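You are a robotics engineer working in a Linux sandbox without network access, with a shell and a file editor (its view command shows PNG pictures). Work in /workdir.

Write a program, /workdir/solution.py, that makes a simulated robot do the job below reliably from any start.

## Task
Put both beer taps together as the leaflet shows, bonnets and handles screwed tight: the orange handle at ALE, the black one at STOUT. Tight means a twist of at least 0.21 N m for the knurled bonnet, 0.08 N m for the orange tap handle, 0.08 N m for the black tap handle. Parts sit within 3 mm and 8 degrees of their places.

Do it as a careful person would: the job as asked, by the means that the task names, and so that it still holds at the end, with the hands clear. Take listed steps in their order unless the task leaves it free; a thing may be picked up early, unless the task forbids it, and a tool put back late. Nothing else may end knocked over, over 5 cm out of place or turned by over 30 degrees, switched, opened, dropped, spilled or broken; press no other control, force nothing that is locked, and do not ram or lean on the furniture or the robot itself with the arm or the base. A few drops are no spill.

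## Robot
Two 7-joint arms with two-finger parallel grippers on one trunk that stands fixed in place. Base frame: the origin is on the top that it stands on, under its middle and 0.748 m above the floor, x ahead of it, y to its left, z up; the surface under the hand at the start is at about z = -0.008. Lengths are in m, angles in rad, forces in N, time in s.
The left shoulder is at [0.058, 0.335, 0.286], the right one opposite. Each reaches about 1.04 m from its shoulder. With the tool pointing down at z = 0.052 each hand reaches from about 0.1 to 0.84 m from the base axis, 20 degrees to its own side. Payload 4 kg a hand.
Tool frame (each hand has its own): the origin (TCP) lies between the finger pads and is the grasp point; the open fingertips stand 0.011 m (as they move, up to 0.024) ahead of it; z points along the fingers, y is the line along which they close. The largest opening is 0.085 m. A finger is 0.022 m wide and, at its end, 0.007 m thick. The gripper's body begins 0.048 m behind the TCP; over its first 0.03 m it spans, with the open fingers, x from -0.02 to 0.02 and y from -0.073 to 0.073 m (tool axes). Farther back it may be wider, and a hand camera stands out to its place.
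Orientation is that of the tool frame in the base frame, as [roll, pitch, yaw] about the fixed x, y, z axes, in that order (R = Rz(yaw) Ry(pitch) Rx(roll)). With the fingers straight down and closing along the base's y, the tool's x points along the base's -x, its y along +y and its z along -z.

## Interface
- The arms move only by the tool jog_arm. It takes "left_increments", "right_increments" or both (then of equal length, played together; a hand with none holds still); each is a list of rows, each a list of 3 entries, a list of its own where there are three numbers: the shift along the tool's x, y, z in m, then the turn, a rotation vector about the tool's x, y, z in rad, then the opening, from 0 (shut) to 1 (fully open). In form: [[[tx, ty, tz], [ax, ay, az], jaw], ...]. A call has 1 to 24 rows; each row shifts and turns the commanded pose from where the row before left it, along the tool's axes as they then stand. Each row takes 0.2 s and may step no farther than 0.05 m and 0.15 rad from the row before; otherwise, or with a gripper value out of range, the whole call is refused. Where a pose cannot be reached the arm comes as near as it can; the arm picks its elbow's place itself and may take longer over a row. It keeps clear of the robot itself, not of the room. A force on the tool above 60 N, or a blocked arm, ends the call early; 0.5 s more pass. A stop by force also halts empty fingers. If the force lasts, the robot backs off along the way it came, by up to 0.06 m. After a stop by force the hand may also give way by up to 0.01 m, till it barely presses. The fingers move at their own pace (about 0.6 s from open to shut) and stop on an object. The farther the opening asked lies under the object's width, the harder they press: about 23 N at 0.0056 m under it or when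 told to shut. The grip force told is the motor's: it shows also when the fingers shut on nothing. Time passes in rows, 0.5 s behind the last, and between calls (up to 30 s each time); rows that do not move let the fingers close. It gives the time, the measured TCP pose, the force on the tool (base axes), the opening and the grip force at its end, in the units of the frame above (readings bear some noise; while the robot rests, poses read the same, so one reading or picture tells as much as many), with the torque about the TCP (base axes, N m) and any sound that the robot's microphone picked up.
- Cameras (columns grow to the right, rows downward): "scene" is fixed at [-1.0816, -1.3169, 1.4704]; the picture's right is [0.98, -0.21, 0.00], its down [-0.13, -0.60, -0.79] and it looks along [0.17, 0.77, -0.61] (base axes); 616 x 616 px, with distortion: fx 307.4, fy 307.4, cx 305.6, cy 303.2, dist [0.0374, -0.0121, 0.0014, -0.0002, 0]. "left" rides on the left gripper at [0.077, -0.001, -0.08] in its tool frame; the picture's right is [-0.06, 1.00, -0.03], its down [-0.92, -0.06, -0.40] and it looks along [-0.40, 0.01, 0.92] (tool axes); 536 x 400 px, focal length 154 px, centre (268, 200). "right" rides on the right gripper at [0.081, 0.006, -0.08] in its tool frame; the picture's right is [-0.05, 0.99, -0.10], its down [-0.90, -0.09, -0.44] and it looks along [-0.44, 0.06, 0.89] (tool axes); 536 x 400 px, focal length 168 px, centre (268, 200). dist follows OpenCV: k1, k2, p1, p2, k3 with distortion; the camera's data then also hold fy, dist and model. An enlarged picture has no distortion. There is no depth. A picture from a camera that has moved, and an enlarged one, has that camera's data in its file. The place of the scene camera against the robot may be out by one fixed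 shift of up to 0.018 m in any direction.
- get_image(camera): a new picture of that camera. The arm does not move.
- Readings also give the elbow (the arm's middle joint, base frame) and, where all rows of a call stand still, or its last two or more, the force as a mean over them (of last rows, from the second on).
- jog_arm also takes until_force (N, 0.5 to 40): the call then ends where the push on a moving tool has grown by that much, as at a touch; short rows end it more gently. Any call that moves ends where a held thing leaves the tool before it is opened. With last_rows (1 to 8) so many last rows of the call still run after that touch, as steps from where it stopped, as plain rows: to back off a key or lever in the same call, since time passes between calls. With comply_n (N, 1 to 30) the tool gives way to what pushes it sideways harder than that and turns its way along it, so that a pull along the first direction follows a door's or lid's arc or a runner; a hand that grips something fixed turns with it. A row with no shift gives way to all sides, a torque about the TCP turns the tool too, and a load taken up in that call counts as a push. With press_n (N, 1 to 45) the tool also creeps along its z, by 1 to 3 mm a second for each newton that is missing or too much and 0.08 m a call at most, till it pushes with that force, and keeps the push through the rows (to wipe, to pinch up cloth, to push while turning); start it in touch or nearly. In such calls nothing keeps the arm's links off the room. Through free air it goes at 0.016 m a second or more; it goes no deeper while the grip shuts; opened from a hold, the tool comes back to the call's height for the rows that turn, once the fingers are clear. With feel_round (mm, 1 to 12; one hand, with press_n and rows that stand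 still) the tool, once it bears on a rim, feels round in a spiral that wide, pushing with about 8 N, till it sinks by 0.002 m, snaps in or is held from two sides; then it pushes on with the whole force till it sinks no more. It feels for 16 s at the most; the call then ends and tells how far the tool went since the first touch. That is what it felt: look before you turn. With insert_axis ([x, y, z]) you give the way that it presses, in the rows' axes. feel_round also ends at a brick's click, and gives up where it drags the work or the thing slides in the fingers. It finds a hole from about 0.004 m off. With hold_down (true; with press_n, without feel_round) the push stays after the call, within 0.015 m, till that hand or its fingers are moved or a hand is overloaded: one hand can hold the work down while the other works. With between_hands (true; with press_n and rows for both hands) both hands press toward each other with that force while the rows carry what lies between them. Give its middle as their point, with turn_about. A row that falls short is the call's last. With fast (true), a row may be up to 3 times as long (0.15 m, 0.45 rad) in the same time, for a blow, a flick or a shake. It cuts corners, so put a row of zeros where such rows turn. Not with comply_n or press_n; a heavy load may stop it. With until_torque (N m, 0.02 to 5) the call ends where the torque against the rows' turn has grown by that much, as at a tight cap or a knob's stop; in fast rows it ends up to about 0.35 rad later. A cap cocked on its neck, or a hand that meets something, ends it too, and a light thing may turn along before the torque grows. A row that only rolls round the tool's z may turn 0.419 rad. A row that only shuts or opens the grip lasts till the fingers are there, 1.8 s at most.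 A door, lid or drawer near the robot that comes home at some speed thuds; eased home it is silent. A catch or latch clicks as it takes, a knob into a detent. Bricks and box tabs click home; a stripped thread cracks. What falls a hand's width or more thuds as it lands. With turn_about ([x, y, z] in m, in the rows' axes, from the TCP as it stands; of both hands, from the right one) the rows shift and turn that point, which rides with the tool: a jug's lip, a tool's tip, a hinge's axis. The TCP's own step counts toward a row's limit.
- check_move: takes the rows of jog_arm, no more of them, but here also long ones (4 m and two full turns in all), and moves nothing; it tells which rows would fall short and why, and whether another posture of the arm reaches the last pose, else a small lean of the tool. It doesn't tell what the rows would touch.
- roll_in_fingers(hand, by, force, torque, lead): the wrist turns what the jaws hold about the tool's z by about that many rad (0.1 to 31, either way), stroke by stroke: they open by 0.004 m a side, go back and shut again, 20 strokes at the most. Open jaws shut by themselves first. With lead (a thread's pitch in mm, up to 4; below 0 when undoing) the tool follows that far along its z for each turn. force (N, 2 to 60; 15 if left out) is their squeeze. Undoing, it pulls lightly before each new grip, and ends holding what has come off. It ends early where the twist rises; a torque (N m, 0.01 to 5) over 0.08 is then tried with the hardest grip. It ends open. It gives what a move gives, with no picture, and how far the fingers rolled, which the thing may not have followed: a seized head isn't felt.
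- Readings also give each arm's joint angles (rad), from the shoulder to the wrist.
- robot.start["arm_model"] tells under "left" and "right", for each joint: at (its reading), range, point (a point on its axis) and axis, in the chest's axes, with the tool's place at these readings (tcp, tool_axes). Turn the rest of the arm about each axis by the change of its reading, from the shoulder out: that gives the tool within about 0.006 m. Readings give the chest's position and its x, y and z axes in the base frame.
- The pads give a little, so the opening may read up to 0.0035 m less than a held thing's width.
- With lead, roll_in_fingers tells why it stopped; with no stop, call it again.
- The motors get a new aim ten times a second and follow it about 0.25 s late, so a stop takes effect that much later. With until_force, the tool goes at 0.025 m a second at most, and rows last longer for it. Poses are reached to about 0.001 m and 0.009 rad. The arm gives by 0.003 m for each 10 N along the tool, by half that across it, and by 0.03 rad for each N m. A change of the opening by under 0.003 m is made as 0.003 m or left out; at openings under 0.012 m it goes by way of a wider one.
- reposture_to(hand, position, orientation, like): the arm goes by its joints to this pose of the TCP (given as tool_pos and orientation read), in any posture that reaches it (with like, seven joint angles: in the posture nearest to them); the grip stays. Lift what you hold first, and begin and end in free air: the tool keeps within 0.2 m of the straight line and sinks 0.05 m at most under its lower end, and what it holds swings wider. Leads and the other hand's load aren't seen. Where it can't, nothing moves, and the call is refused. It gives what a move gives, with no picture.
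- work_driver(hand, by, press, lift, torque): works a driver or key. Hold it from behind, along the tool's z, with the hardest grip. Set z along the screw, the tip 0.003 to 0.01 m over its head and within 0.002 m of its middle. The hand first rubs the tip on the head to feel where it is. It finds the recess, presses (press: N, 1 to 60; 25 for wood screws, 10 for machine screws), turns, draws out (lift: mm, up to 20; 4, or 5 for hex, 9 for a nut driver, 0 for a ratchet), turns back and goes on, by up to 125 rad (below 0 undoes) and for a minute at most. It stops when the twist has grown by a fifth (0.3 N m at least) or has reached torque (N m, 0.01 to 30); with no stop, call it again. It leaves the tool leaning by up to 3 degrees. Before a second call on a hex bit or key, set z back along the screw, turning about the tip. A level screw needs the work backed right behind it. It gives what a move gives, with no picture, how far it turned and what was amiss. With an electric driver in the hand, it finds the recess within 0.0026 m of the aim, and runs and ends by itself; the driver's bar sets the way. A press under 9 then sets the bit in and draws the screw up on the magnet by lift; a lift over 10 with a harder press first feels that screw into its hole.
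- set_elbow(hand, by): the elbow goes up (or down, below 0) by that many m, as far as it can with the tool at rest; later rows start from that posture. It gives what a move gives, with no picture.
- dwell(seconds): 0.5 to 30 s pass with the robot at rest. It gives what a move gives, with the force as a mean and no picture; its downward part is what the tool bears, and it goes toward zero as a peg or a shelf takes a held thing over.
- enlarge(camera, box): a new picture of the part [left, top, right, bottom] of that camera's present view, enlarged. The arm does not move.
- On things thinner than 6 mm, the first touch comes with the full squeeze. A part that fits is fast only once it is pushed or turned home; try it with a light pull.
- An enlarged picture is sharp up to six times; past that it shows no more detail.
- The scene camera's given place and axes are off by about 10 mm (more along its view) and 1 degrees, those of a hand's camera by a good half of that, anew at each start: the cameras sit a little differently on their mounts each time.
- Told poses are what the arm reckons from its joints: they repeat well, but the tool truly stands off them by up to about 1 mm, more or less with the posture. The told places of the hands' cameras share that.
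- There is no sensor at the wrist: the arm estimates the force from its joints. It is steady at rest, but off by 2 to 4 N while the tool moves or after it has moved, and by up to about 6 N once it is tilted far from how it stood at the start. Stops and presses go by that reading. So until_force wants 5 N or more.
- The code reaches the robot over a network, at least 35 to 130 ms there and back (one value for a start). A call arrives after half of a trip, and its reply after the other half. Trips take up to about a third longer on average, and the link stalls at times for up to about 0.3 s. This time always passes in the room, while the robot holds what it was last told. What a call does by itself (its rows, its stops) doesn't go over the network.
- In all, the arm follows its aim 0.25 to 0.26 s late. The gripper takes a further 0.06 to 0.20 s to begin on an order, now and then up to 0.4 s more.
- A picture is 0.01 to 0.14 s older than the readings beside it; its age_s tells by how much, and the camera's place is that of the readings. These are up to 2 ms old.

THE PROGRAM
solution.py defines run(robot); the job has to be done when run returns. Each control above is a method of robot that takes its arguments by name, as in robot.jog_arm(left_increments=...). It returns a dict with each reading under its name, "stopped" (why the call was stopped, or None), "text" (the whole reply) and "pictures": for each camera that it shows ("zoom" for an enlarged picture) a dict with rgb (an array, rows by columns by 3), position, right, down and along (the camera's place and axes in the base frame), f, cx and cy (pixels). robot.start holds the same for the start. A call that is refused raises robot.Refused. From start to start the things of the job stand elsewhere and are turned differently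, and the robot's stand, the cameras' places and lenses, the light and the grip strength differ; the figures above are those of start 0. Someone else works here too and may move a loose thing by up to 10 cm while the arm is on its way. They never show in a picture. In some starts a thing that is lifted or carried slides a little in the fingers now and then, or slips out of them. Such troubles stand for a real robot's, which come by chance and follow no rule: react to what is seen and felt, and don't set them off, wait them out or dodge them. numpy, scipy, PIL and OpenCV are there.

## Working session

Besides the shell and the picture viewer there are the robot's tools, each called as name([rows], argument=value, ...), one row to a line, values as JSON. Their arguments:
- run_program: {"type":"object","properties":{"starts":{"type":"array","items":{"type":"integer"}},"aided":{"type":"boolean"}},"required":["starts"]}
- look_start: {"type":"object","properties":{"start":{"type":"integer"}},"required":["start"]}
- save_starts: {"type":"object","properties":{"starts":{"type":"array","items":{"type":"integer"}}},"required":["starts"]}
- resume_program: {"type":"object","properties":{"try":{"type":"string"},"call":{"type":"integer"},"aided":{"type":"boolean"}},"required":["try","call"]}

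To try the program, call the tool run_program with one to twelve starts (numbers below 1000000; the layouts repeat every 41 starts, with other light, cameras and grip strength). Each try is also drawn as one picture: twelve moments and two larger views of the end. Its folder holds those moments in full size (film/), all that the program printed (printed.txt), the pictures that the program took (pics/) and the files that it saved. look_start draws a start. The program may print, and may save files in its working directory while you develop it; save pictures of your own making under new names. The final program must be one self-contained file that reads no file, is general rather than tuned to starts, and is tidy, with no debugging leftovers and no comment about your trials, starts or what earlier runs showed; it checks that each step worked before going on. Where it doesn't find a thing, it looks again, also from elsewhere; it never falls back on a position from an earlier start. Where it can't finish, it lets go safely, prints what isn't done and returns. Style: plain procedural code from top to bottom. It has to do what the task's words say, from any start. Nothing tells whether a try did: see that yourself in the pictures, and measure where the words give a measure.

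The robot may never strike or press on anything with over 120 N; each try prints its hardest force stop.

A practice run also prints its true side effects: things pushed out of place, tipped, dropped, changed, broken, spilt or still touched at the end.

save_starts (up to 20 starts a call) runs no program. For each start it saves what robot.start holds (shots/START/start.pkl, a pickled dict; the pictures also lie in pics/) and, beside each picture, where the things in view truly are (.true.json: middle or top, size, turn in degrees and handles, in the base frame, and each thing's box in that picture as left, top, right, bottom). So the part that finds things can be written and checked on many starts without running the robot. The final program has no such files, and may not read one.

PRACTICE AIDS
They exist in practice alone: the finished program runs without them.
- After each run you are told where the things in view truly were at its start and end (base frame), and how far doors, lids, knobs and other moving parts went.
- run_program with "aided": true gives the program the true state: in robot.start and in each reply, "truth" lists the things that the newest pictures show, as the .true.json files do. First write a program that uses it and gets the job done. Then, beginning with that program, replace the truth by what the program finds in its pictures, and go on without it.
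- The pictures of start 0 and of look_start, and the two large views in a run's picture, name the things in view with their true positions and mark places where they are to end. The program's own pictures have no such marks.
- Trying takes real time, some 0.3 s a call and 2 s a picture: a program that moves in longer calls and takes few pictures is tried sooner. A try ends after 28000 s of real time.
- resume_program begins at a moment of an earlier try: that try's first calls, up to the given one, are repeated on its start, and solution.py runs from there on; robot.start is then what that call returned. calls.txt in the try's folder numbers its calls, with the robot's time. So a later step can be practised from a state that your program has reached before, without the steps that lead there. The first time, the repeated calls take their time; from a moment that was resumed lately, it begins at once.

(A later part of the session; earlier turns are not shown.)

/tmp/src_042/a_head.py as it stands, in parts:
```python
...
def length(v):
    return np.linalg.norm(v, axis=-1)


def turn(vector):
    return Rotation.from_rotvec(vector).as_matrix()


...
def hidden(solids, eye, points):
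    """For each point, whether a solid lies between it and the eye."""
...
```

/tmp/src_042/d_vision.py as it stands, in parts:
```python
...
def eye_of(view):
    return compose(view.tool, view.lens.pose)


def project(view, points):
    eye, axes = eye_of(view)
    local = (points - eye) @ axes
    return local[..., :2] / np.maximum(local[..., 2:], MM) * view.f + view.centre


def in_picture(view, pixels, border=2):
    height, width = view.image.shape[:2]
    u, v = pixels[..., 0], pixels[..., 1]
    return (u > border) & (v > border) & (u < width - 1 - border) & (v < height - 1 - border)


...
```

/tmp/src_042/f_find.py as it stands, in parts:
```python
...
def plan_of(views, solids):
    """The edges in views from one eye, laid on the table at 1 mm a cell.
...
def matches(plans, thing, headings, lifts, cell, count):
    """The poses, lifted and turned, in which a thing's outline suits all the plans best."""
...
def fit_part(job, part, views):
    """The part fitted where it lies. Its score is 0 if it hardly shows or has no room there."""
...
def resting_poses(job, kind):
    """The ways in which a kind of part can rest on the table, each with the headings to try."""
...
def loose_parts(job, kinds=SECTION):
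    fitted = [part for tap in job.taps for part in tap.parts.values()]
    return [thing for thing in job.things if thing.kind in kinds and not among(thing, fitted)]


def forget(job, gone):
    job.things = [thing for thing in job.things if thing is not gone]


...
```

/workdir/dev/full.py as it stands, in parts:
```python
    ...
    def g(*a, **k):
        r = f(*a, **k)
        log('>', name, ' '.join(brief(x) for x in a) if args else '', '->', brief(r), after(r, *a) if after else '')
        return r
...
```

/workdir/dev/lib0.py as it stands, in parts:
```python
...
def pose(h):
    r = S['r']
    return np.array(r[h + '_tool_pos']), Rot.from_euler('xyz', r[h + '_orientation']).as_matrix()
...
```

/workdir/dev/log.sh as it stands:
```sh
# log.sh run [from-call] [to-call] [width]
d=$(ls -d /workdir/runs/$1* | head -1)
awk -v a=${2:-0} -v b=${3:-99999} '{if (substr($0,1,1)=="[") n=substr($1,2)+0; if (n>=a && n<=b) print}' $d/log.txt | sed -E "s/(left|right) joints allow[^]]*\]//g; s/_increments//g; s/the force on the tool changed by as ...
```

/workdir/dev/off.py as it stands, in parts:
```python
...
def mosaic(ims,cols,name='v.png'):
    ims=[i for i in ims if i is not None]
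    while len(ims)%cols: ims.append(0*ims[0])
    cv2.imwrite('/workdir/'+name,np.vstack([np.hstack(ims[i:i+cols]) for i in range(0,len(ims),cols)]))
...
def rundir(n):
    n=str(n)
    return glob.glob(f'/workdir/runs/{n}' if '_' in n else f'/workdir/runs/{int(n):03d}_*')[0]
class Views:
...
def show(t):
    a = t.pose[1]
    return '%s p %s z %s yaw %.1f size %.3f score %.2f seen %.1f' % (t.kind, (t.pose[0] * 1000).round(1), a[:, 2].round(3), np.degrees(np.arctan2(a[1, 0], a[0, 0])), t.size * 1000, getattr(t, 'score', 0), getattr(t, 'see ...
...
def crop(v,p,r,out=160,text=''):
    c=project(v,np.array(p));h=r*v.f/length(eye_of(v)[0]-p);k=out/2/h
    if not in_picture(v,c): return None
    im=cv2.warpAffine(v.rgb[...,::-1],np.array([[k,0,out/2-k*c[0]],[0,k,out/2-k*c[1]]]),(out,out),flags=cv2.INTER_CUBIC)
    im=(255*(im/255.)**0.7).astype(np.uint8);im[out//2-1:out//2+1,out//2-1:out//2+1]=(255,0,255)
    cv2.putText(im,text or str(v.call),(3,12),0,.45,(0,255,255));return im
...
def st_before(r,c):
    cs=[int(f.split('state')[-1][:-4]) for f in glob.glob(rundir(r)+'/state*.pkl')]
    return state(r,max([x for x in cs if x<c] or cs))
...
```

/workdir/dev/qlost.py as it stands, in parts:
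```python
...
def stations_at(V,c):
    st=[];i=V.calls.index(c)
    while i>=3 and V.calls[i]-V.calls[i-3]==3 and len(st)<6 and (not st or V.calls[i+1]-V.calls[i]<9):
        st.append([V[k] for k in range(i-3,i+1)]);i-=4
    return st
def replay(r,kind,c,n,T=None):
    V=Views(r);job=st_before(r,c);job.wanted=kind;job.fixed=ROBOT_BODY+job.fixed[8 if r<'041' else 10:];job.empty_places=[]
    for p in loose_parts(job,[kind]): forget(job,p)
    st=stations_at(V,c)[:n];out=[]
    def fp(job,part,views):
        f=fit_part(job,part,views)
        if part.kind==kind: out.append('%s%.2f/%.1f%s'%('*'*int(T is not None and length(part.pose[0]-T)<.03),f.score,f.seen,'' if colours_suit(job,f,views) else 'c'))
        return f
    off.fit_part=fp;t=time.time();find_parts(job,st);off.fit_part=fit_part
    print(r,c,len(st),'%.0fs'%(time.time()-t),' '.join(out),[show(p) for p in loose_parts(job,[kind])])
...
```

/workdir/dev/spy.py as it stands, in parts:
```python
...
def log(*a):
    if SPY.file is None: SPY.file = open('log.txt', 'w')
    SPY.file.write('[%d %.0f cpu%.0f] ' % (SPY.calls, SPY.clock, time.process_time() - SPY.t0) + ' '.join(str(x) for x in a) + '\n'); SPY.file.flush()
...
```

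run_program(starts=[58,59,64,65,66,67,68,69])

```text
start 58: the program ran to its end; ended at 1357 s after 714 calls; force stops 0; side effects: tap handle ale was dropped, not set down; tap bonnet was dropped, not set down; picture: runs/043_start58/film.png
truly, at the start (base frame, m): tap lever middle [0.358, 0.362, 0.036], turned 76.0 degrees; bearing washer middle [0.299, 0.388, 0.027], turned -113.0 degrees; brass collar middle [0.301, 0.243, 0.021], turned 73.0 degrees; tap lever middle [0.306, -0.174, 0.036], turned 86.0 degrees; bearing washer middle [0.243, -0.159, 0.027], turned 88.0 degrees; brass collar middle [0.372, -0.288, 0.002], turned -163.0 degrees; knurled bonnet middle [0.177, 0.254, 0.006], turned 22.0 degrees; orange tap handle middle [0.293, -0.351, 0.009], turned -84.0 degrees; knurled bonnet middle [0.175, -0.214, 0.006], turned 55.0 degrees; black tap handle middle [0.386, 0.239, 0.019], turned -64.0 degrees; tap leaflet middle [0.572, -0.106, 0.121], turned -77.0 degrees; drying board middle [0.315, 0.324, 0.013], turned -104.0 degrees; drying board middle [0.271, -0.22, 0.013], turned -94.0 degrees
truly, at the end (base frame, m): brass collar middle [0.279, 0.079, 0.107], turned 31.0 degrees; tap lever middle [0.278, 0.079, 0.097], turned 85.0 degrees; bearing washer middle [0.279, 0.079, 0.095], turned 121.0 degrees; brass collar middle [0.275, -0.045, 0.107], turned -150.0 degrees; knurled bonnet middle [0.275, -0.045, 0.093], turned -64.0 degrees; orange tap handle middle [0.278, 0.079, 0.169], turned 17.0 degrees; knurled bonnet middle [0.278, 0.079, 0.093], turned -147.0 degrees; black tap handle middle [0.275, -0.045, 0.169], turned -145.0 degrees; drying board middle [0.271, -0.22, 0.013], turned -94.0 degrees; tap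 leaflet middle [0.572, -0.106, 0.121], turned -77.0 degrees
ALE is put together.
STOUT is put together.

start 59: the program ran to its end; ended at 1262 s after 743 calls; force stops 0; side effects: none; picture: runs/043_start59/film.png
truly, at the start (base frame, m): tap lever middle [0.343, 0.298, 0.032], turned 92.0 degrees; bearing washer middle [0.285, 0.305, 0.024], turned -79.0 degrees; brass collar middle [0.445, 0.207, 0.001], turned 110.0 degrees; tap lever middle [0.277, -0.237, 0.032], turned -84.0 degrees; bearing washer middle [0.219, -0.228, 0.024], turned 87.0 degrees; brass collar middle [0.205, -0.066, 0.001], turned 118.0 degrees; knurled bonnet middle [0.225, 0.336, 0.004], turned -50.0 degrees; orange tap handle middle [0.46, -0.085, 0.008], turned -138.0 degrees; knurled bonnet middle [0.336, -0.088, 0.009], turned 147.0 degrees; black tap handle middle [0.427, 0.224, 0.008], turned 170.0 degrees; drying board middle [0.316, 0.254, 0.011], turned -88.0 degrees; tap leaflet middle [0.618, 0.162, 0.134], turned -88.0 degrees; drying board middle [0.248, -0.28, 0.011], turned -90.0 degrees
truly, at the end (base frame, m): brass collar middle [0.445, 0.207, 0.001], turned 110.0 degrees; tap lever middle [0.327, -0.04, 0.087], turned 91.0 degrees; bearing washer middle [0.322, 0.072, 0.085], turned -157.0 degrees; brass collar middle [0.205, -0.066, 0.001], turned 118.0 degrees; knurled bonnet middle [0.322, 0.072, 0.083], turned -37.0 degrees; orange tap handle middle [0.46, -0.085, 0.008], turned -138.0 degrees; knurled bonnet middle [0.565, -0.284, 0.011], turned -40.0 degrees; black tap handle middle [0.427, 0.224, 0.008], turned 170.0 degrees; drying board middle [0.316, 0.254, 0.011], turned -88.0 degrees; tap leaflet middle [0.618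, 0.162, 0.134], turned -88.0 degrees; drying board middle [0.248, -0.28, 0.011], turned -90.0 degrees
RuntimeError: too many attempts

start 64: the program ran to its end; ended at 1651 s after 914 calls; force stops 0; side effects: none; picture: runs/043_start64/film.png
truly, at the start (base frame, m): tap lever middle [0.392, 0.207, 0.028], turned 98.0 degrees; bearing washer middle [0.331, 0.209, 0.019], turned -68.0 degrees; brass collar middle [0.214, -0.078, -0.004], turned -1.0 degrees; tap lever middle [0.408, -0.29, 0.028], turned 82.0 degrees; bearing washer middle [0.349, -0.271, 0.019], turned 95.0 degrees; brass collar middle [0.215, -0.261, -0.004], turned -150.0 degrees; knurled bonnet middle [0.312, 0.139, 0.017], turned 52.0 degrees; orange tap handle middle [0.357, -0.395, 0.02], turned -40.0 degrees; knurled bonnet middle [0.297, -0.215, -0.001], turned -38.0 degrees; black tap handle middle [0.488, 0.128, 0.003], turned -5.0 degrees; drying board middle [0.372, -0.331, 0.006], turned -98.0 degrees; drying board middle [0.368, 0.157, 0.006], turned -82.0 degrees; tap leaflet middle [0.637, -0.08, 0.119], turned -107.0 degrees
truly, at the end (base frame, m): brass collar middle [0.316, -0.135, 0.096], turned -127.0 degrees; tap lever middle [0.316, -0.135, 0.086], turned -101.0 degrees; bearing washer middle [0.331, -0.017, 0.084], turned 123.0 degrees; brass collar middle [0.331, -0.018, 0.096], turned -136.0 degrees; knurled bonnet middle [0.316, -0.135, 0.082], turned -89.0 degrees; orange tap handle middle [0.331, -0.018, 0.155], turned -116.0 degrees; knurled bonnet middle [0.33, -0.018, 0.082], turned 164.0 degrees; black tap handle middle [0.316, -0.135, 0.155], turned 38.0 degrees; drying board middle [0.372, -0.33, 0.006], turned -98.0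 degrees
ALE is put together.
STOUT is put together.

start 65: the program ran to its end; ended at 1753 s after 934 calls; force stops 0; side effects: none; picture: runs/043_start65/film.png
truly, at the start (base frame, m): tap lever middle [0.385, -0.175, 0.032], turned 92.0 degrees; bearing washer middle [0.329, -0.168, 0.024], turned -71.0 degrees; brass collar middle [0.356, 0.068, 0.003], turned -16.0 degrees; tap lever middle [0.258, 0.224, 0.032], turned 88.0 degrees; bearing washer middle [0.203, 0.235, 0.024], turned -101.0 degrees; brass collar middle [0.173, -0.126, 0.003], turned -166.0 degrees; knurled bonnet middle [0.379, -0.279, 0.023], turned -52.0 degrees; orange tap handle middle [0.44, -0.237, 0.009], turned 8.0 degrees; knurled bonnet middle [0.184, -0.225, 0.006], turned -64.0 degrees; black tap handle middle [0.304, 0.13, 0.009], turned 146.0 degrees; tap leaflet middle [0.501, 0.11, 0.121], turned -93.0 degrees; drying board middle [0.358, -0.218, 0.012], turned -88.0 degrees; drying board middle [0.229, 0.183, 0.012], turned -92.0 degrees
truly, at the end (base frame, m): tap lever middle [0.269, 0.036, 0.085], turned 94.0 degrees; bearing washer middle [0.276, -0.071, 0.083], turned -39.0 degrees; brass collar middle [0.276, -0.071, 0.094], turned 30.0 degrees; tap lever middle [0.276, -0.071, 0.085], turned 94.0 degrees; brass collar middle [0.27, 0.035, 0.094], turned -147.0 degrees; knurled bonnet middle [0.276, -0.071, 0.081], turned 7.0 degrees; orange tap handle middle [0.63, -0.182, 0.009], turned -161.0 degrees; knurled bonnet middle [0.269, 0.036, 0.081], turned 40.0 degrees; black tap handle middle [0.304, 0.13, 0.009], turned 145.0 degrees; drying board middle [0.358, -0.218, 0.012], turned -88.0 degrees
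RuntimeError: too many attempts

start 66: the program ran to its end; ended at 1414 s after 828 calls; force stops 0; side effects: none; picture: runs/043_start66/film.png
truly, at the start (base frame, m): brass collar middle [0.223, 0.024, -0.005], turned -6.0 degrees; tap lever middle [0.369, -0.126, 0.027], turned 89.0 degrees; bearing washer middle [0.309, -0.115, 0.019], turned 99.0 degrees; brass collar middle [0.438, -0.234, -0.005], turned 131.0 degrees; knurled bonnet middle [0.226, 0.227, -0.001], turned 105.0 degrees; orange tap handle middle [0.328, -0.311, 0.002], turned -56.0 degrees; knurled bonnet middle [0.216, -0.144, -0.001], turned 79.0 degrees; black tap handle middle [0.359, 0.236, 0.002], turned 27.0 degrees; drying board middle [0.338, -0.171, 0.005], turned -91.0 degrees; tap leaflet middle [0.612, 0.15, 0.127], turned -69.0 degrees; drying board middle [0.317, 0.365, 0.005], turned -78.0 degrees
truly, at the end (base frame, m): brass collar middle [0.333, 0.025, 0.094], turned -90.0 degrees; tap lever middle [0.332, 0.141, 0.084], turned 87.0 degrees; bearing washer middle [0.331, 0.141, 0.083], turned 109.0 degrees; brass collar middle [0.331, 0.141, 0.094], turned 160.0 degrees; knurled bonnet middle [0.333, 0.025, 0.08], turned 50.0 degrees; orange tap handle middle [0.332, 0.141, 0.153], turned 17.0 degrees; knurled bonnet middle [0.331, 0.141, 0.08], turned 55.0 degrees; black tap handle middle [0.334, 0.025, 0.152], turned 76.0 degrees; drying board middle [0.338, -0.171, 0.005], turned -91.0 degrees
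ALE is put together.
STOUT is put together.

start 67: the program ran to its end; ended at 1316 s after 705 calls; force stops 0; side effects: none; picture: runs/043_start67/film.png
truly, at the start (base frame, m): tap lever middle [0.306, 0.35, 0.03], turned 91.0 degrees; bearing washer middle [0.247, 0.358, 0.022], turned 107.0 degrees; brass collar middle [0.416, 0.022, -0.001], turned -41.0 degrees; tap lever middle [0.325, -0.104, 0.03], turned 123.0 degrees; bearing washer middle [0.271, -0.127, 0.022], turned -64.0 degrees; brass collar middle [0.387, -0.234, -0.001], turned 28.0 degrees; knurled bonnet middle [0.201, 0.318, 0.002], turned 180.0 degrees; orange tap handle middle [0.478, -0.105, 0.006], turned 46.0 degrees; knurled bonnet middle [0.22, -0.164, 0.002], turned 37.0 degrees; black tap handle middle [0.38, 0.273, 0.006], turned 118.0 degrees; tap leaflet middle [0.603, 0.084, 0.133], turned -82.0 degrees; drying board middle [0.325, -0.156, 0.009], turned -57.0 degrees; drying board middle [0.278, 0.305, 0.009], turned -89.0 degrees
truly, at the end (base frame, m): brass collar middle [0.282, 0.117, 0.094], turned -30.0 degrees; tap lever middle [0.282, 0.116, 0.085], turned 88.0 degrees; bearing washer middle [0.282, 0.117, 0.083], turned -35.0 degrees; brass collar middle [0.285, 0.005, 0.094], turned 70.0 degrees; knurled bonnet middle [0.285, 0.005, 0.081], turned -67.0 degrees; orange tap handle middle [0.282, 0.116, 0.151], turned 92.0 degrees; knurled bonnet middle [0.282, 0.116, 0.081], turned -174.0 degrees; black tap handle middle [0.285, 0.005, 0.151], turned 112.0 degrees; drying board middle [0.32, -0.158, 0.009], turned -55.0 degrees
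ALE is put together.
STOUT is put together.

start 68: the program ran to its end; ended at 1533 s after 885 calls; force stops 0; side effects: none; picture: runs/043_start68/film.png
truly, at the start (base frame, m): tap lever middle [0.263, 0.421, 0.027], turned 109.0 degrees; bearing washer middle [0.205, 0.411, 0.019], turned 89.0 degrees; brass collar middle [0.378, 0.283, -0.004], turned 162.0 degrees; tap lever middle [0.287, -0.158, 0.027], turned -79.0 degrees; bearing washer middle [0.228, -0.154, 0.019], turned 88.0 degrees; brass collar middle [0.432, -0.118, -0.004], turned 97.0 degrees; knurled bonnet middle [0.173, 0.338, -0.001], turned -160.0 degrees; orange tap handle middle [0.383, -0.18, 0.003], turned -38.0 degrees; knurled bonnet middle [0.166, -0.162, -0.001], turned -45.0 degrees; black tap handle middle [0.342, 0.252, 0.003], turned -86.0 degrees; tap leaflet middle [0.609, 0.036, 0.114], turned -73.0 degrees; drying board middle [0.25, 0.37, 0.006], turned -71.0 degrees; drying board middle [0.263, -0.204, 0.006], turned -84.0 degrees
truly, at the end (base frame, m): tap lever middle [0.292, 0.133, 0.083], turned -86.0 degrees; bearing washer middle [0.292, 0.132, 0.081], turned 136.0 degrees; knurled bonnet middle [0.291, 0.133, 0.079], turned -106.0 degrees; orange tap handle middle [0.383, -0.18, 0.003], turned -38.0 degrees; knurled bonnet middle [0.273, 0.112, 0.004], turned -69.0 degrees; black tap handle middle [0.342, 0.252, 0.003], turned -86.0 degrees; drying board middle [0.262, -0.205, 0.006], turned -83.0 degrees; tap leaflet middle [0.609, 0.036, 0.114], turned -73.0 degrees; drying board middle [0.25, 0.37, 0.006], turned -71.0 degrees
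RuntimeError: too many attempts

start 69: the program ran to its end; ended at 1729 s after 925 calls; force stops 0; side effects: none; picture: runs/043_start69/film.png
truly, at the start (base frame, m): tap lever middle [0.37, 0.343, 0.039], turned 87.0 degrees; bearing washer middle [0.307, 0.357, 0.03], turned -80.0 degrees; brass collar middle [0.199, 0.091, 0.005], turned -28.0 degrees; tap lever middle [0.35, -0.104, 0.039], turned -89.0 degrees; bearing washer middle [0.287, -0.096, 0.03], turned 99.0 degrees; brass collar middle [0.379, -0.107, 0.024], turned 42.0 degrees; knurled bonnet middle [0.231, 0.339, 0.009], turned 163.0 degrees; orange tap handle middle [0.244, -0.303, 0.012], turned 65.0 degrees; knurled bonnet middle [0.175, -0.164, 0.009], turned -130.0 degrees; black tap handle middle [0.381, 0.279, 0.031], turned 103.0 degrees; tap leaflet middle [0.601, -0.069, 0.125], turned -109.0 degrees; drying board middle [0.321, -0.153, 0.016], turned -88.0 degrees; drying board middle [0.336, 0.297, 0.016], turned -93.0 degrees
truly, at the end (base frame, m): brass collar middle [0.311, 0.126, 0.109], turned -48.0 degrees; tap lever middle [0.311, 0.126, 0.099], turned -99.0 degrees; bearing washer middle [0.301, 0.004, 0.097], turned -14.0 degrees; brass collar middle [0.301, 0.004, 0.109], turned 66.0 degrees; knurled bonnet middle [0.301, 0.004, 0.095], turned 111.0 degrees; orange tap handle middle [0.311, 0.126, 0.17], turned -62.0 degrees; knurled bonnet middle [0.311, 0.126, 0.095], turned -96.0 degrees; black tap handle middle [0.301, 0.004, 0.17], turned -157.0 degrees; drying board middle [0.32, -0.154, 0.016], turned -87.0 degrees; tap leaflet middle [0.601, -0.069, 0.125], turned -109.0 degrees
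ALE is put together.
STOUT is put together.
```

```bash
cd /workdir; for s in 58 59 64 65 66 67 68 69; do echo "== $s"; sh dev/log.sh 043_start$s 0 99999 130 | grep -E "DROP|lay_down|drag_out|set_aside|hand_over.*False|STOP.*force|left the tool" | grep -v "NO TRAVEL\|\] \. " ; done
```

```text
== 58
[252 365] > DROP bonnet [ 0.2261 -0.1996 0.1262]
[363 607] > DROP bonnet [0.2476 0.041 0.1655]
[514 900] > DROP collar [ 0.2753 -0.0436 0.1889]
[543 944] > DROP orange handle [ 0.3259 -0.0603 0.3482]
[543 944] > hand_over right ALE -> False 
== 59
[168 243] > DROP lever [ 0.2928 -0.1706 0.1336]
[271 390] > DROP washer [ 0.2533 -0.1277 0.1247]
[349 490] > DROP washer [0.3729 0.1852 0.1181]
[431 596] > DROP bonnet [0.3538 0.007 0.1631]
[556 849] > DROP bonnet [0.3172 0.0087 0.1489]
[556 849] > hand_over right STOUT -> False 
[642 1016] > set_aside [1] -> False 
[743 1262] > set_aside [1] -> False 
== 64
[128 193] > DROP lever [ 0.4035 -0.0351 0.161 ]
[292 424] > DROP washer [0.3932 0.0254 0.1269]
[374 526] > DROP bonnet [0.3116 0.1382 0.1 ]
[580 970] > DROP collar [ 0.3013 -0.0333 0.1581]
[693 1162] > DROP orange handle [ 0.3441 -0.3097 0.1702]
[693 1162] > hand_over right ALE -> False 
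== 65
[124 188] > DROP lever [ 0.3843 -0.1758 0.1141]
[237 326] > DROP washer [ 0.2588 -0.0387 0.1566]
[330 496] > drag_out <washer p [307.2 -39.4 3.4] z [0. 0. 1.] score 0.83 seen 1.0> 0 -> True 
[360 585] > drag_out <washer p [265.4 -15.4 3.8] z [0. 0. 1.] score 0.89 seen 10.2> 1 -> True 
[418 688] > DROP bonnet [ 0.3206 -0.111 0.1399]
[707 1252] > drag_out <bonnet p [ 3.4 -56.9 12.1] z [0.259 0.966 0.005] score 0.55 seen 1.0> 3 -> True 
[812 1499] > DROP collar [0.2695 0.0357 0.1732]
[874 1586] > DROP orange handle [ 0.4238 -0.2143 0.1194]
[874 1586] > hand_over right ALE -> False 
[898 1622] > drag_out <orange handle p [ 629.6 -182.4 10.2] z [ 0.361 -0.931 0.048] score 0.53 seen 2.0> 1 -> False 
[898 1622] > set_aside [1] -> False 
[904 1644] > drag_out <orange handle p [ 629.6 -182.6 10.3] z [ 0.362 -0.931 0.046] score 0.53 seen 2.0> 2 -> False 
[904 1644] > set_aside [1] -> False 
[910 1666] > drag_out <orange handle p [ 629.7 -182.2 10.1] z [ 0.361 -0.931 0.047] score 0.53 seen 2.0> 3 -> False 
[910 1666] > set_aside [1] -> False 
[916 1686] > drag_out <orange handle p [ 629.7 -182.3 10.3] z [ 0.362 -0.931 0.047] score 0.53 seen 2.0> 4 -> False 
[916 1686] > set_aside [1] -> False 
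[922 1707] > drag_out <orange handle p [ 629.7 -182.4 10.2] z [ 0.362 -0.931 0.046] score 0.53 seen 2.0> 5 -> False 
[922 1707] > set_aside [1] -> False 
[928 1728] > drag_out <orange handle p [ 629.7 -182.3 10.4] z [ 0.361 -0.931 0.049] score 0.53 seen 2.0> 6 -> False 
[928 1728] > set_aside [1] -> False 
[934 1753] > drag_out <orange handle p [ 629.5 -182.2 10.1] z [ 0.362 -0.931 0.048] score 0.53 seen 2.0> 7 -> False 
[934 1753] > set_aside [1] -> False 
== 66
[159 226] > DROP lever [0.3562 0.3833 0.1566]
[382 600] > DROP bonnet [0.2423 0.1976 0.1109]
[551 863] > DROP collar [0.3066 0.0242 0.1558]
[630 961] > DROP orange handle [ 0.3282 -0.0228 0.3856]
[630 961] > hand_over right ALE -> False 
== 67
[211 319] > DROP washer [0.3336 0.2776 0.1134]
[450 810] > DROP collar [ 0.3632 -0.1784 0.1173]
[529 900] > DROP orange handle [ 0.3845 -0.0504 0.2732]
[529 900] > hand_over right ALE -> False 
== 68
[182 278] > DROP washer [ 0.2879 -0.1266 0.1252]
[290 438] > DROP bonnet [0.2631 0.0672 0.1577]
[811 1398] > set_aside [1] -> False 
== 69
[122 185] > DROP lever [0.3113 0.1259 0.1893]
[178 260] > DROP washer [ 0.3539 -0.0444 0.1507]
[257 361] > DROP washer [ 0.3406 -0.0507 0.1726]
[323 473] > drag_out <washer p [312.8 -35.8 6.8] z [ 0. -0. 1.] score 0.86 seen 3.9> 1 -> True 
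[355 567] > drag_out <washer p [300.9 -55.5 5.8] z [-0.027 -0.376 0.926] score 0.79 seen 8.6> 2 -> True 
[375 609] > STOP jog travel stopped in row 10 (right hand): the held thing left the tool
[457 712] > STOP jog move stopped in row 8 (left hand): the held thing left the tool
[635 1140] > DROP collar [0.2254 0.0996 0.1225]
[715 1226] > DROP collar [ 0.3767 -0.1079 0.1 ]
```

```bash
cd /workdir/dev && cat > /tmp/q1.py <<'EOF'
import sys; sys.path.insert(0,'/workdir/dev')
from off import *
ims=[]
for r,p,c0,n in (('043_start68',(.273,.112,.004),290,24),('043_start59',(.565,-.284,.011),556,8)):
  V=Views(r);p=np.array(p);L=[]
  for i,c in enumerate(V.calls):
    w=Record(**V.V[i]);w.image=np.zeros((400,536,1))
    if c>c0 and in_picture(w,project(w,p),10) and not hidden(w.blockers,eye_of(w)[0],p[None])[0]: L.append(i)
  print(len(L))
  ims+=[crop(V[i],p,.045,180) for i in L[::max(len(L)//n,1)][:n]]
mosaic(ims,8)
EOF
python3 /tmp/q1.py; cd ..; sh dev/log.sh 043_start68 290 999 150 | grep -E "> (inspect|plan_pick|find_parts|set_aside)|INSTALL" | uniq | cut -c1-110 | tail -22
```

```text
66
2
[632 1081] > plan_pick -> None 
[676 1153] > find_parts [6] -> None 
[676 1153] > plan_pick -> None 
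[706 1215] > find_parts [3] -> None 
[706 1215] > inspect left <bonnet p [266.3 113.3 14.3] z [-0.083 0.015 -0.996] score 0.58 seen 0.9> -> False 
[706 1215] > plan_pick -> None 
[734 1269] > find_parts [3] -> None 
[734 1269] > inspect right <bonnet p [ 398.6 -137.4 -0. ] z [ 0.645 0.761 -0.072] score 0.34 seen 1.0> -> Fals
[734 1269] > plan_pick -> None 
[775 1325] > find_parts [6] -> None 
[775 1325] > plan_pick -> None 
[781 1362] > inspect left <bonnet p [224.6 156.4 9. ] z [ 0.054 -0.929 -0.367] score 0.42 seen 3.8> -> True 
[781 1362] > plan_pick -> None 
[781 1362] > plan_pick -> right <bonnet p [224.6 156.4 9. ] z [ 0.054 -0.929 -0.367] score 0.42 seen 3.8> <gri
[811 1398] > find_parts [3] -> None 
[811 1398] > inspect right <bonnet p [224.6 156.4 9. ] z [ 0.054 -0.929 -0.367] score 0.42 seen 3.8> -> False 
[811 1398] > set_aside [1] -> False 
[811 1398] > plan_pick -> None 
[856 1475] > find_parts [6] -> None 
[856 1475] > plan_pick -> left <bonnet p [221.8 86.6 10.5] z [ 0.053 -0.981 0.188] score 0.36 seen 1.5> <grip 
[885 1533] > find_parts [3] -> None 
[885 1533] > inspect left <bonnet p [221.8 86.6 10.5] z [ 0.053 -0.981 0.188] score 0.36 seen 1.5> -> False 
```

View /workdir/v.png

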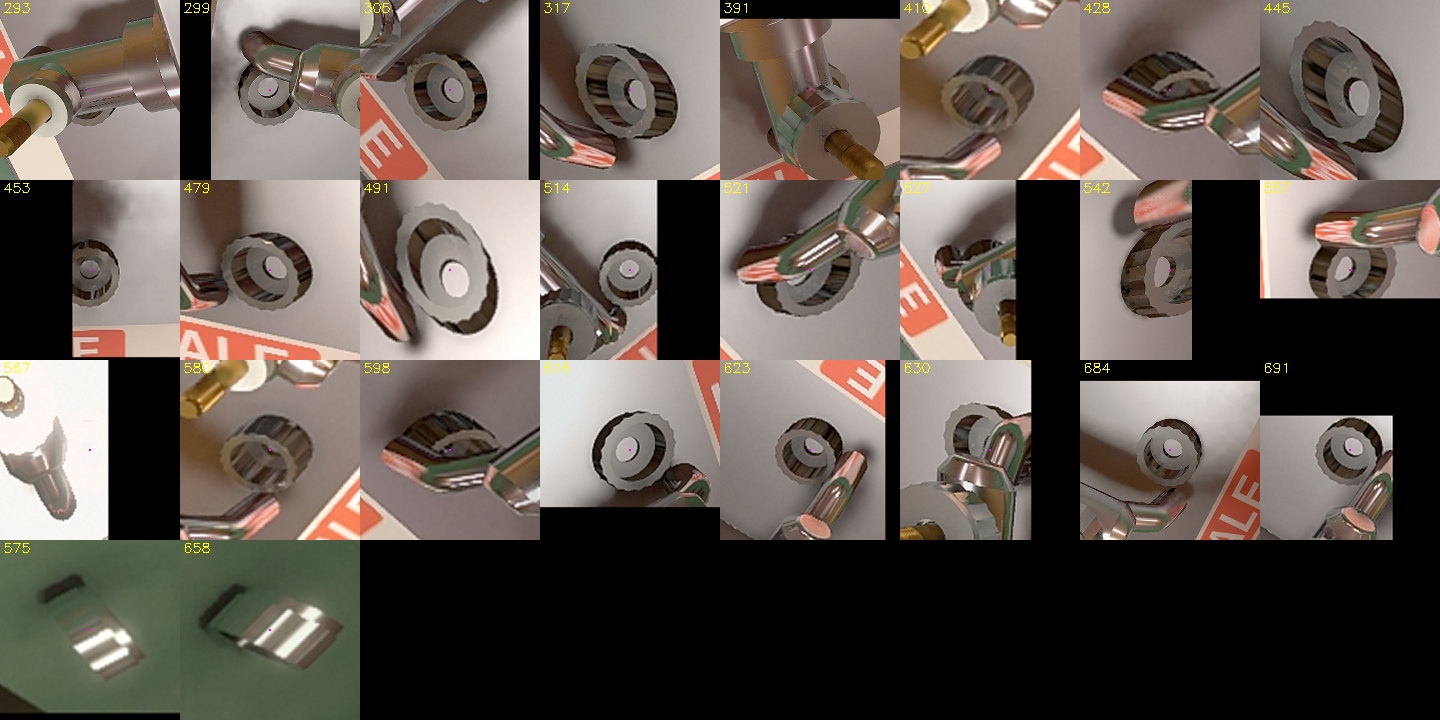

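```bash
cd /workdir/dev && sed -i "s/job.fixed=ROBOT_BODY+job.fixed\[8 if r<'041' else 10:\]/job.fixed=ROBOT_BODY+job.fixed[8 if r<'041' else 10:]/" qlost.py; sh log.sh 043_start68 290 640 150 | grep -E "> (inspect|find_parts)|INSTALL" | cut -c1-120; sed -n '/^def stand_solids/,/^def hand_/p' ../src/b_shapes.py | head -5; sed -n '/^def solids_of/,/^def /p' ../src/b_shapes.py; cat > /tmp/q7.py <<'EOF'
import sys; sys.path.insert(0,'/workdir/dev')
from qlost import *
r='043_start68';V=Views(r);job=st_before(r,600);T=np.array([.273,.112,.004])
for p in loose_parts(job,['bonnet']): forget(job,p)
L=[(int(m[1]),int(m[2])) for l in open(rundir(r)+'/log.txt') for m in [re.match(r'\[(\d+) .*> find_parts +\[(\d+)\]',l)] if m]
for c,n in L:
  if 290<c<720:
    st=stations_at(V,c)[:n];views=sum(st,[]);plans=[plan_of(v,job.fixed) for v in st]
    f=fit_part(job,Record(kind='bonnet',size=job.size,pose=(T,turn(np.pi*X))),views)
    ranks=[[k for k,g in enumerate(matches(plans,*way,np.arange(0,0.024,0.003),2,60)) if length((g.pose[0]-T)[:2])<.008] for way in resting_poses(job,'bonnet')[:2]]
    print(c,n,show(f),ranks)
EOF
python3 /tmp/q7.py
```

```text
[320 464] > find_parts [3] -> None 
[327 503] > inspect left <bonnet p [172.7 337.5 -0.3] z [-0. 0. 1.] score 0.72 seen 3.0> -> True 
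[394 704] CHECKPOINT 394 INSTALL STOUT bonnet
[435 737] > find_parts [6] -> None 
[460 785] > find_parts [3] -> None 
[460 785] > inspect left <bonnet p [232. 107.5 1.8] z [-0.994 -0.108 -0.019] score 0.45 seen 3.5> -> False 
[488 840] > find_parts [3] -> None 
[488 840] > inspect right <bonnet p [240.9 -7.1 5.1] z [-0.05 0.929 -0.367] score 0.37 seen 2.4> -> False 
[529 899] > find_parts [6] -> None 
[535 935] > inspect left <bonnet p [226.2 115.5 15. ] z [-0.959 -0.056 0.277] score 0.42 seen 5.9> -> True 
[564 972] > find_parts [3] -> None 
[564 972] > inspect right <bonnet p [226.2 115.5 15. ] z [-0.959 -0.056 0.277] score 0.42 seen 5.9> -> False 
[605 1028] > find_parts [6] -> None 
[632 1081] > find_parts [3] -> None 
[632 1081] > inspect left <bonnet p [231.4 107.5 2. ] z [ 0.998 0.058 -0.038] score 0.56 seen 3.7> -> False 
def solids_of(thing):
    """The room that a thing takes up."""
    boxes, rods = [], []
    if thing.kind == "leaflet":
        sheet = compose(thing.pose, (-98 * thing.size * X, turn(0.524 * Y)))
        return [box(sheet, (-1, -215, 0), (50, 215, 311), thing.size),
                box(thing.pose, (-30, -215, 0), (98, 215, 115), thing.size)]
    if thing.kind == "stand":
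        boxes = [((-17, -108.5, -PLATE), (137, 108.5, 0)), ((118.5, -100, 0), (127.5, 100, 88))]
        for x, y, z in NECKS:
            rods += [((44, y, 62), (118, y, 62), 13), ((97, y, 62), (118, y, 62), 18),
                     ((110, y, 62), (118, y, 62), 22), ((x, y, 62), (x, y, z), 10),
                     ((54, y, 52), (35, y, 35), 6), ((35, y, 38), (34, y, 12), 6)]
    elif thing.kind == "board":
        boxes = [((-85, -60, -BOARD), (85, 60, 0))]
        rods = [((40, 30, 0), (40, 30, 12), 3.6), ((-55, -30, 0), (-55, -30, 7.4), 7)]
    elif thing.kind == "lever":
        boxes = [((-6, -2, -30), (6, 2, -15))]
        rods = [((0, 0, -6), (0, 0, 30), 4), ((0, 0, -15), (0, 0, -7), 6.6)]
    elif thing.kind in HANDLES:
        rods = [((0, 0, -52.5), (0, 0, -12), 9.3), ((0, 0, -12), (0, 0, 15), 11.2),
                ((0, 0, 15), (0, 0, 51), 13.3)]
    else:
        half = HALF_HEIGHT[thing.kind]
        rods = [((0, 0, -half), (0, 0, half), RADIUS[thing.kind])]
    return ([box(thing.pose, *corners, thing.size) for corners in boxes]
            + [rod(thing.pose, *ends, thing.size) for ends in rods])


def slab(top):
320 3 bonnet p [272.1 112.5   4.3] z [-0.001  0.004 -1.   ] yaw -0.0 size 0.974 score 0.75 seen 3.7 [[0], [0]]
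435 6 bonnet p [272.1 112.7   4.3] z [-0.01  -0.003 -1.   ] yaw -0.0 size 0.974 score 0.45 seen 3.7 [[4], [4]]
460 3 bonnet p [272.3 112.5   4.4] z [-0.002  0.002 -1.   ] yaw -0.0 size 0.974 score 0.71 seen 2.9 [[0], [0]]
488 3 bonnet p [272.9 112.2   4. ] z [-0.005  0.    -1.   ] yaw 0.0 size 0.974 score 0.69 seen 2.1 [[0], [0]]
529 6 bonnet p [272.1 112.6   3.7] z [-0.001  0.006 -1.   ] yaw 0.0 size 0.974 score 0.72 seen 5.2 [[0], [0]]
564 3 bonnet p [273.  112.2   3.6] z [-0.002  0.003 -1.   ] yaw 0.0 size 0.974 score 0.72 seen 2.9 [[0], [0]]
605 6 bonnet p [272.2 112.6   4.2] z [-0.01  0.   -1.  ] yaw -0.0 size 0.974 score 0.52 seen 3.7 [[4], [5]]
632 3 bonnet p [272.6 112.    3.8] z [-0.002 -0.001 -1.   ] yaw 0.0 size 0.974 score 0.72 seen 3.9 [[0], [0]]
676 6 bonnet p [274.9 111.2  -0. ] z [-0.22  -0.031 -0.975] yaw -0.6 size 0.974 score 0.53 seen 0.8 [[7, 8, 9, 10, 11], [0, 1, 2, 3, 4]]
706 3 bonnet p [272.9 112.3   4.2] z [ 0.004  0.002 -1.   ] yaw 0.0 size 0.974 score 0.75 seen 5.0 [[0], [0]]
```

```bash
cd /workdir && wc -l src/*.py && cat dev/build.sh && diff -rq src /tmp/src_042; ls runs | tail -5
```

```text
  131 src/a_head.py
  225 src/b_shapes.py
  283 src/c_arms.py
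  170 src/d_vision.py
   85 src/e_look.py
  265 src/f_find.py
  161 src/g_scene.py
  429 src/h_grip.py
  222 src/i_fit.py
   54 src/y_job.py
 2025 total
#!/bin/sh
# sh dev/build.sh [dev files...] -> solution.py
cd /workdir
cat src/*.py "$@" > solution.py
python3 -c "import ast;ast.parse(open('/workdir/solution.py').read())" && wc -l solution.py
Files src/c_arms.py and /tmp/src_042/c_arms.py differ
043_start65
043_start66
043_start67
043_start68
043_start69
```

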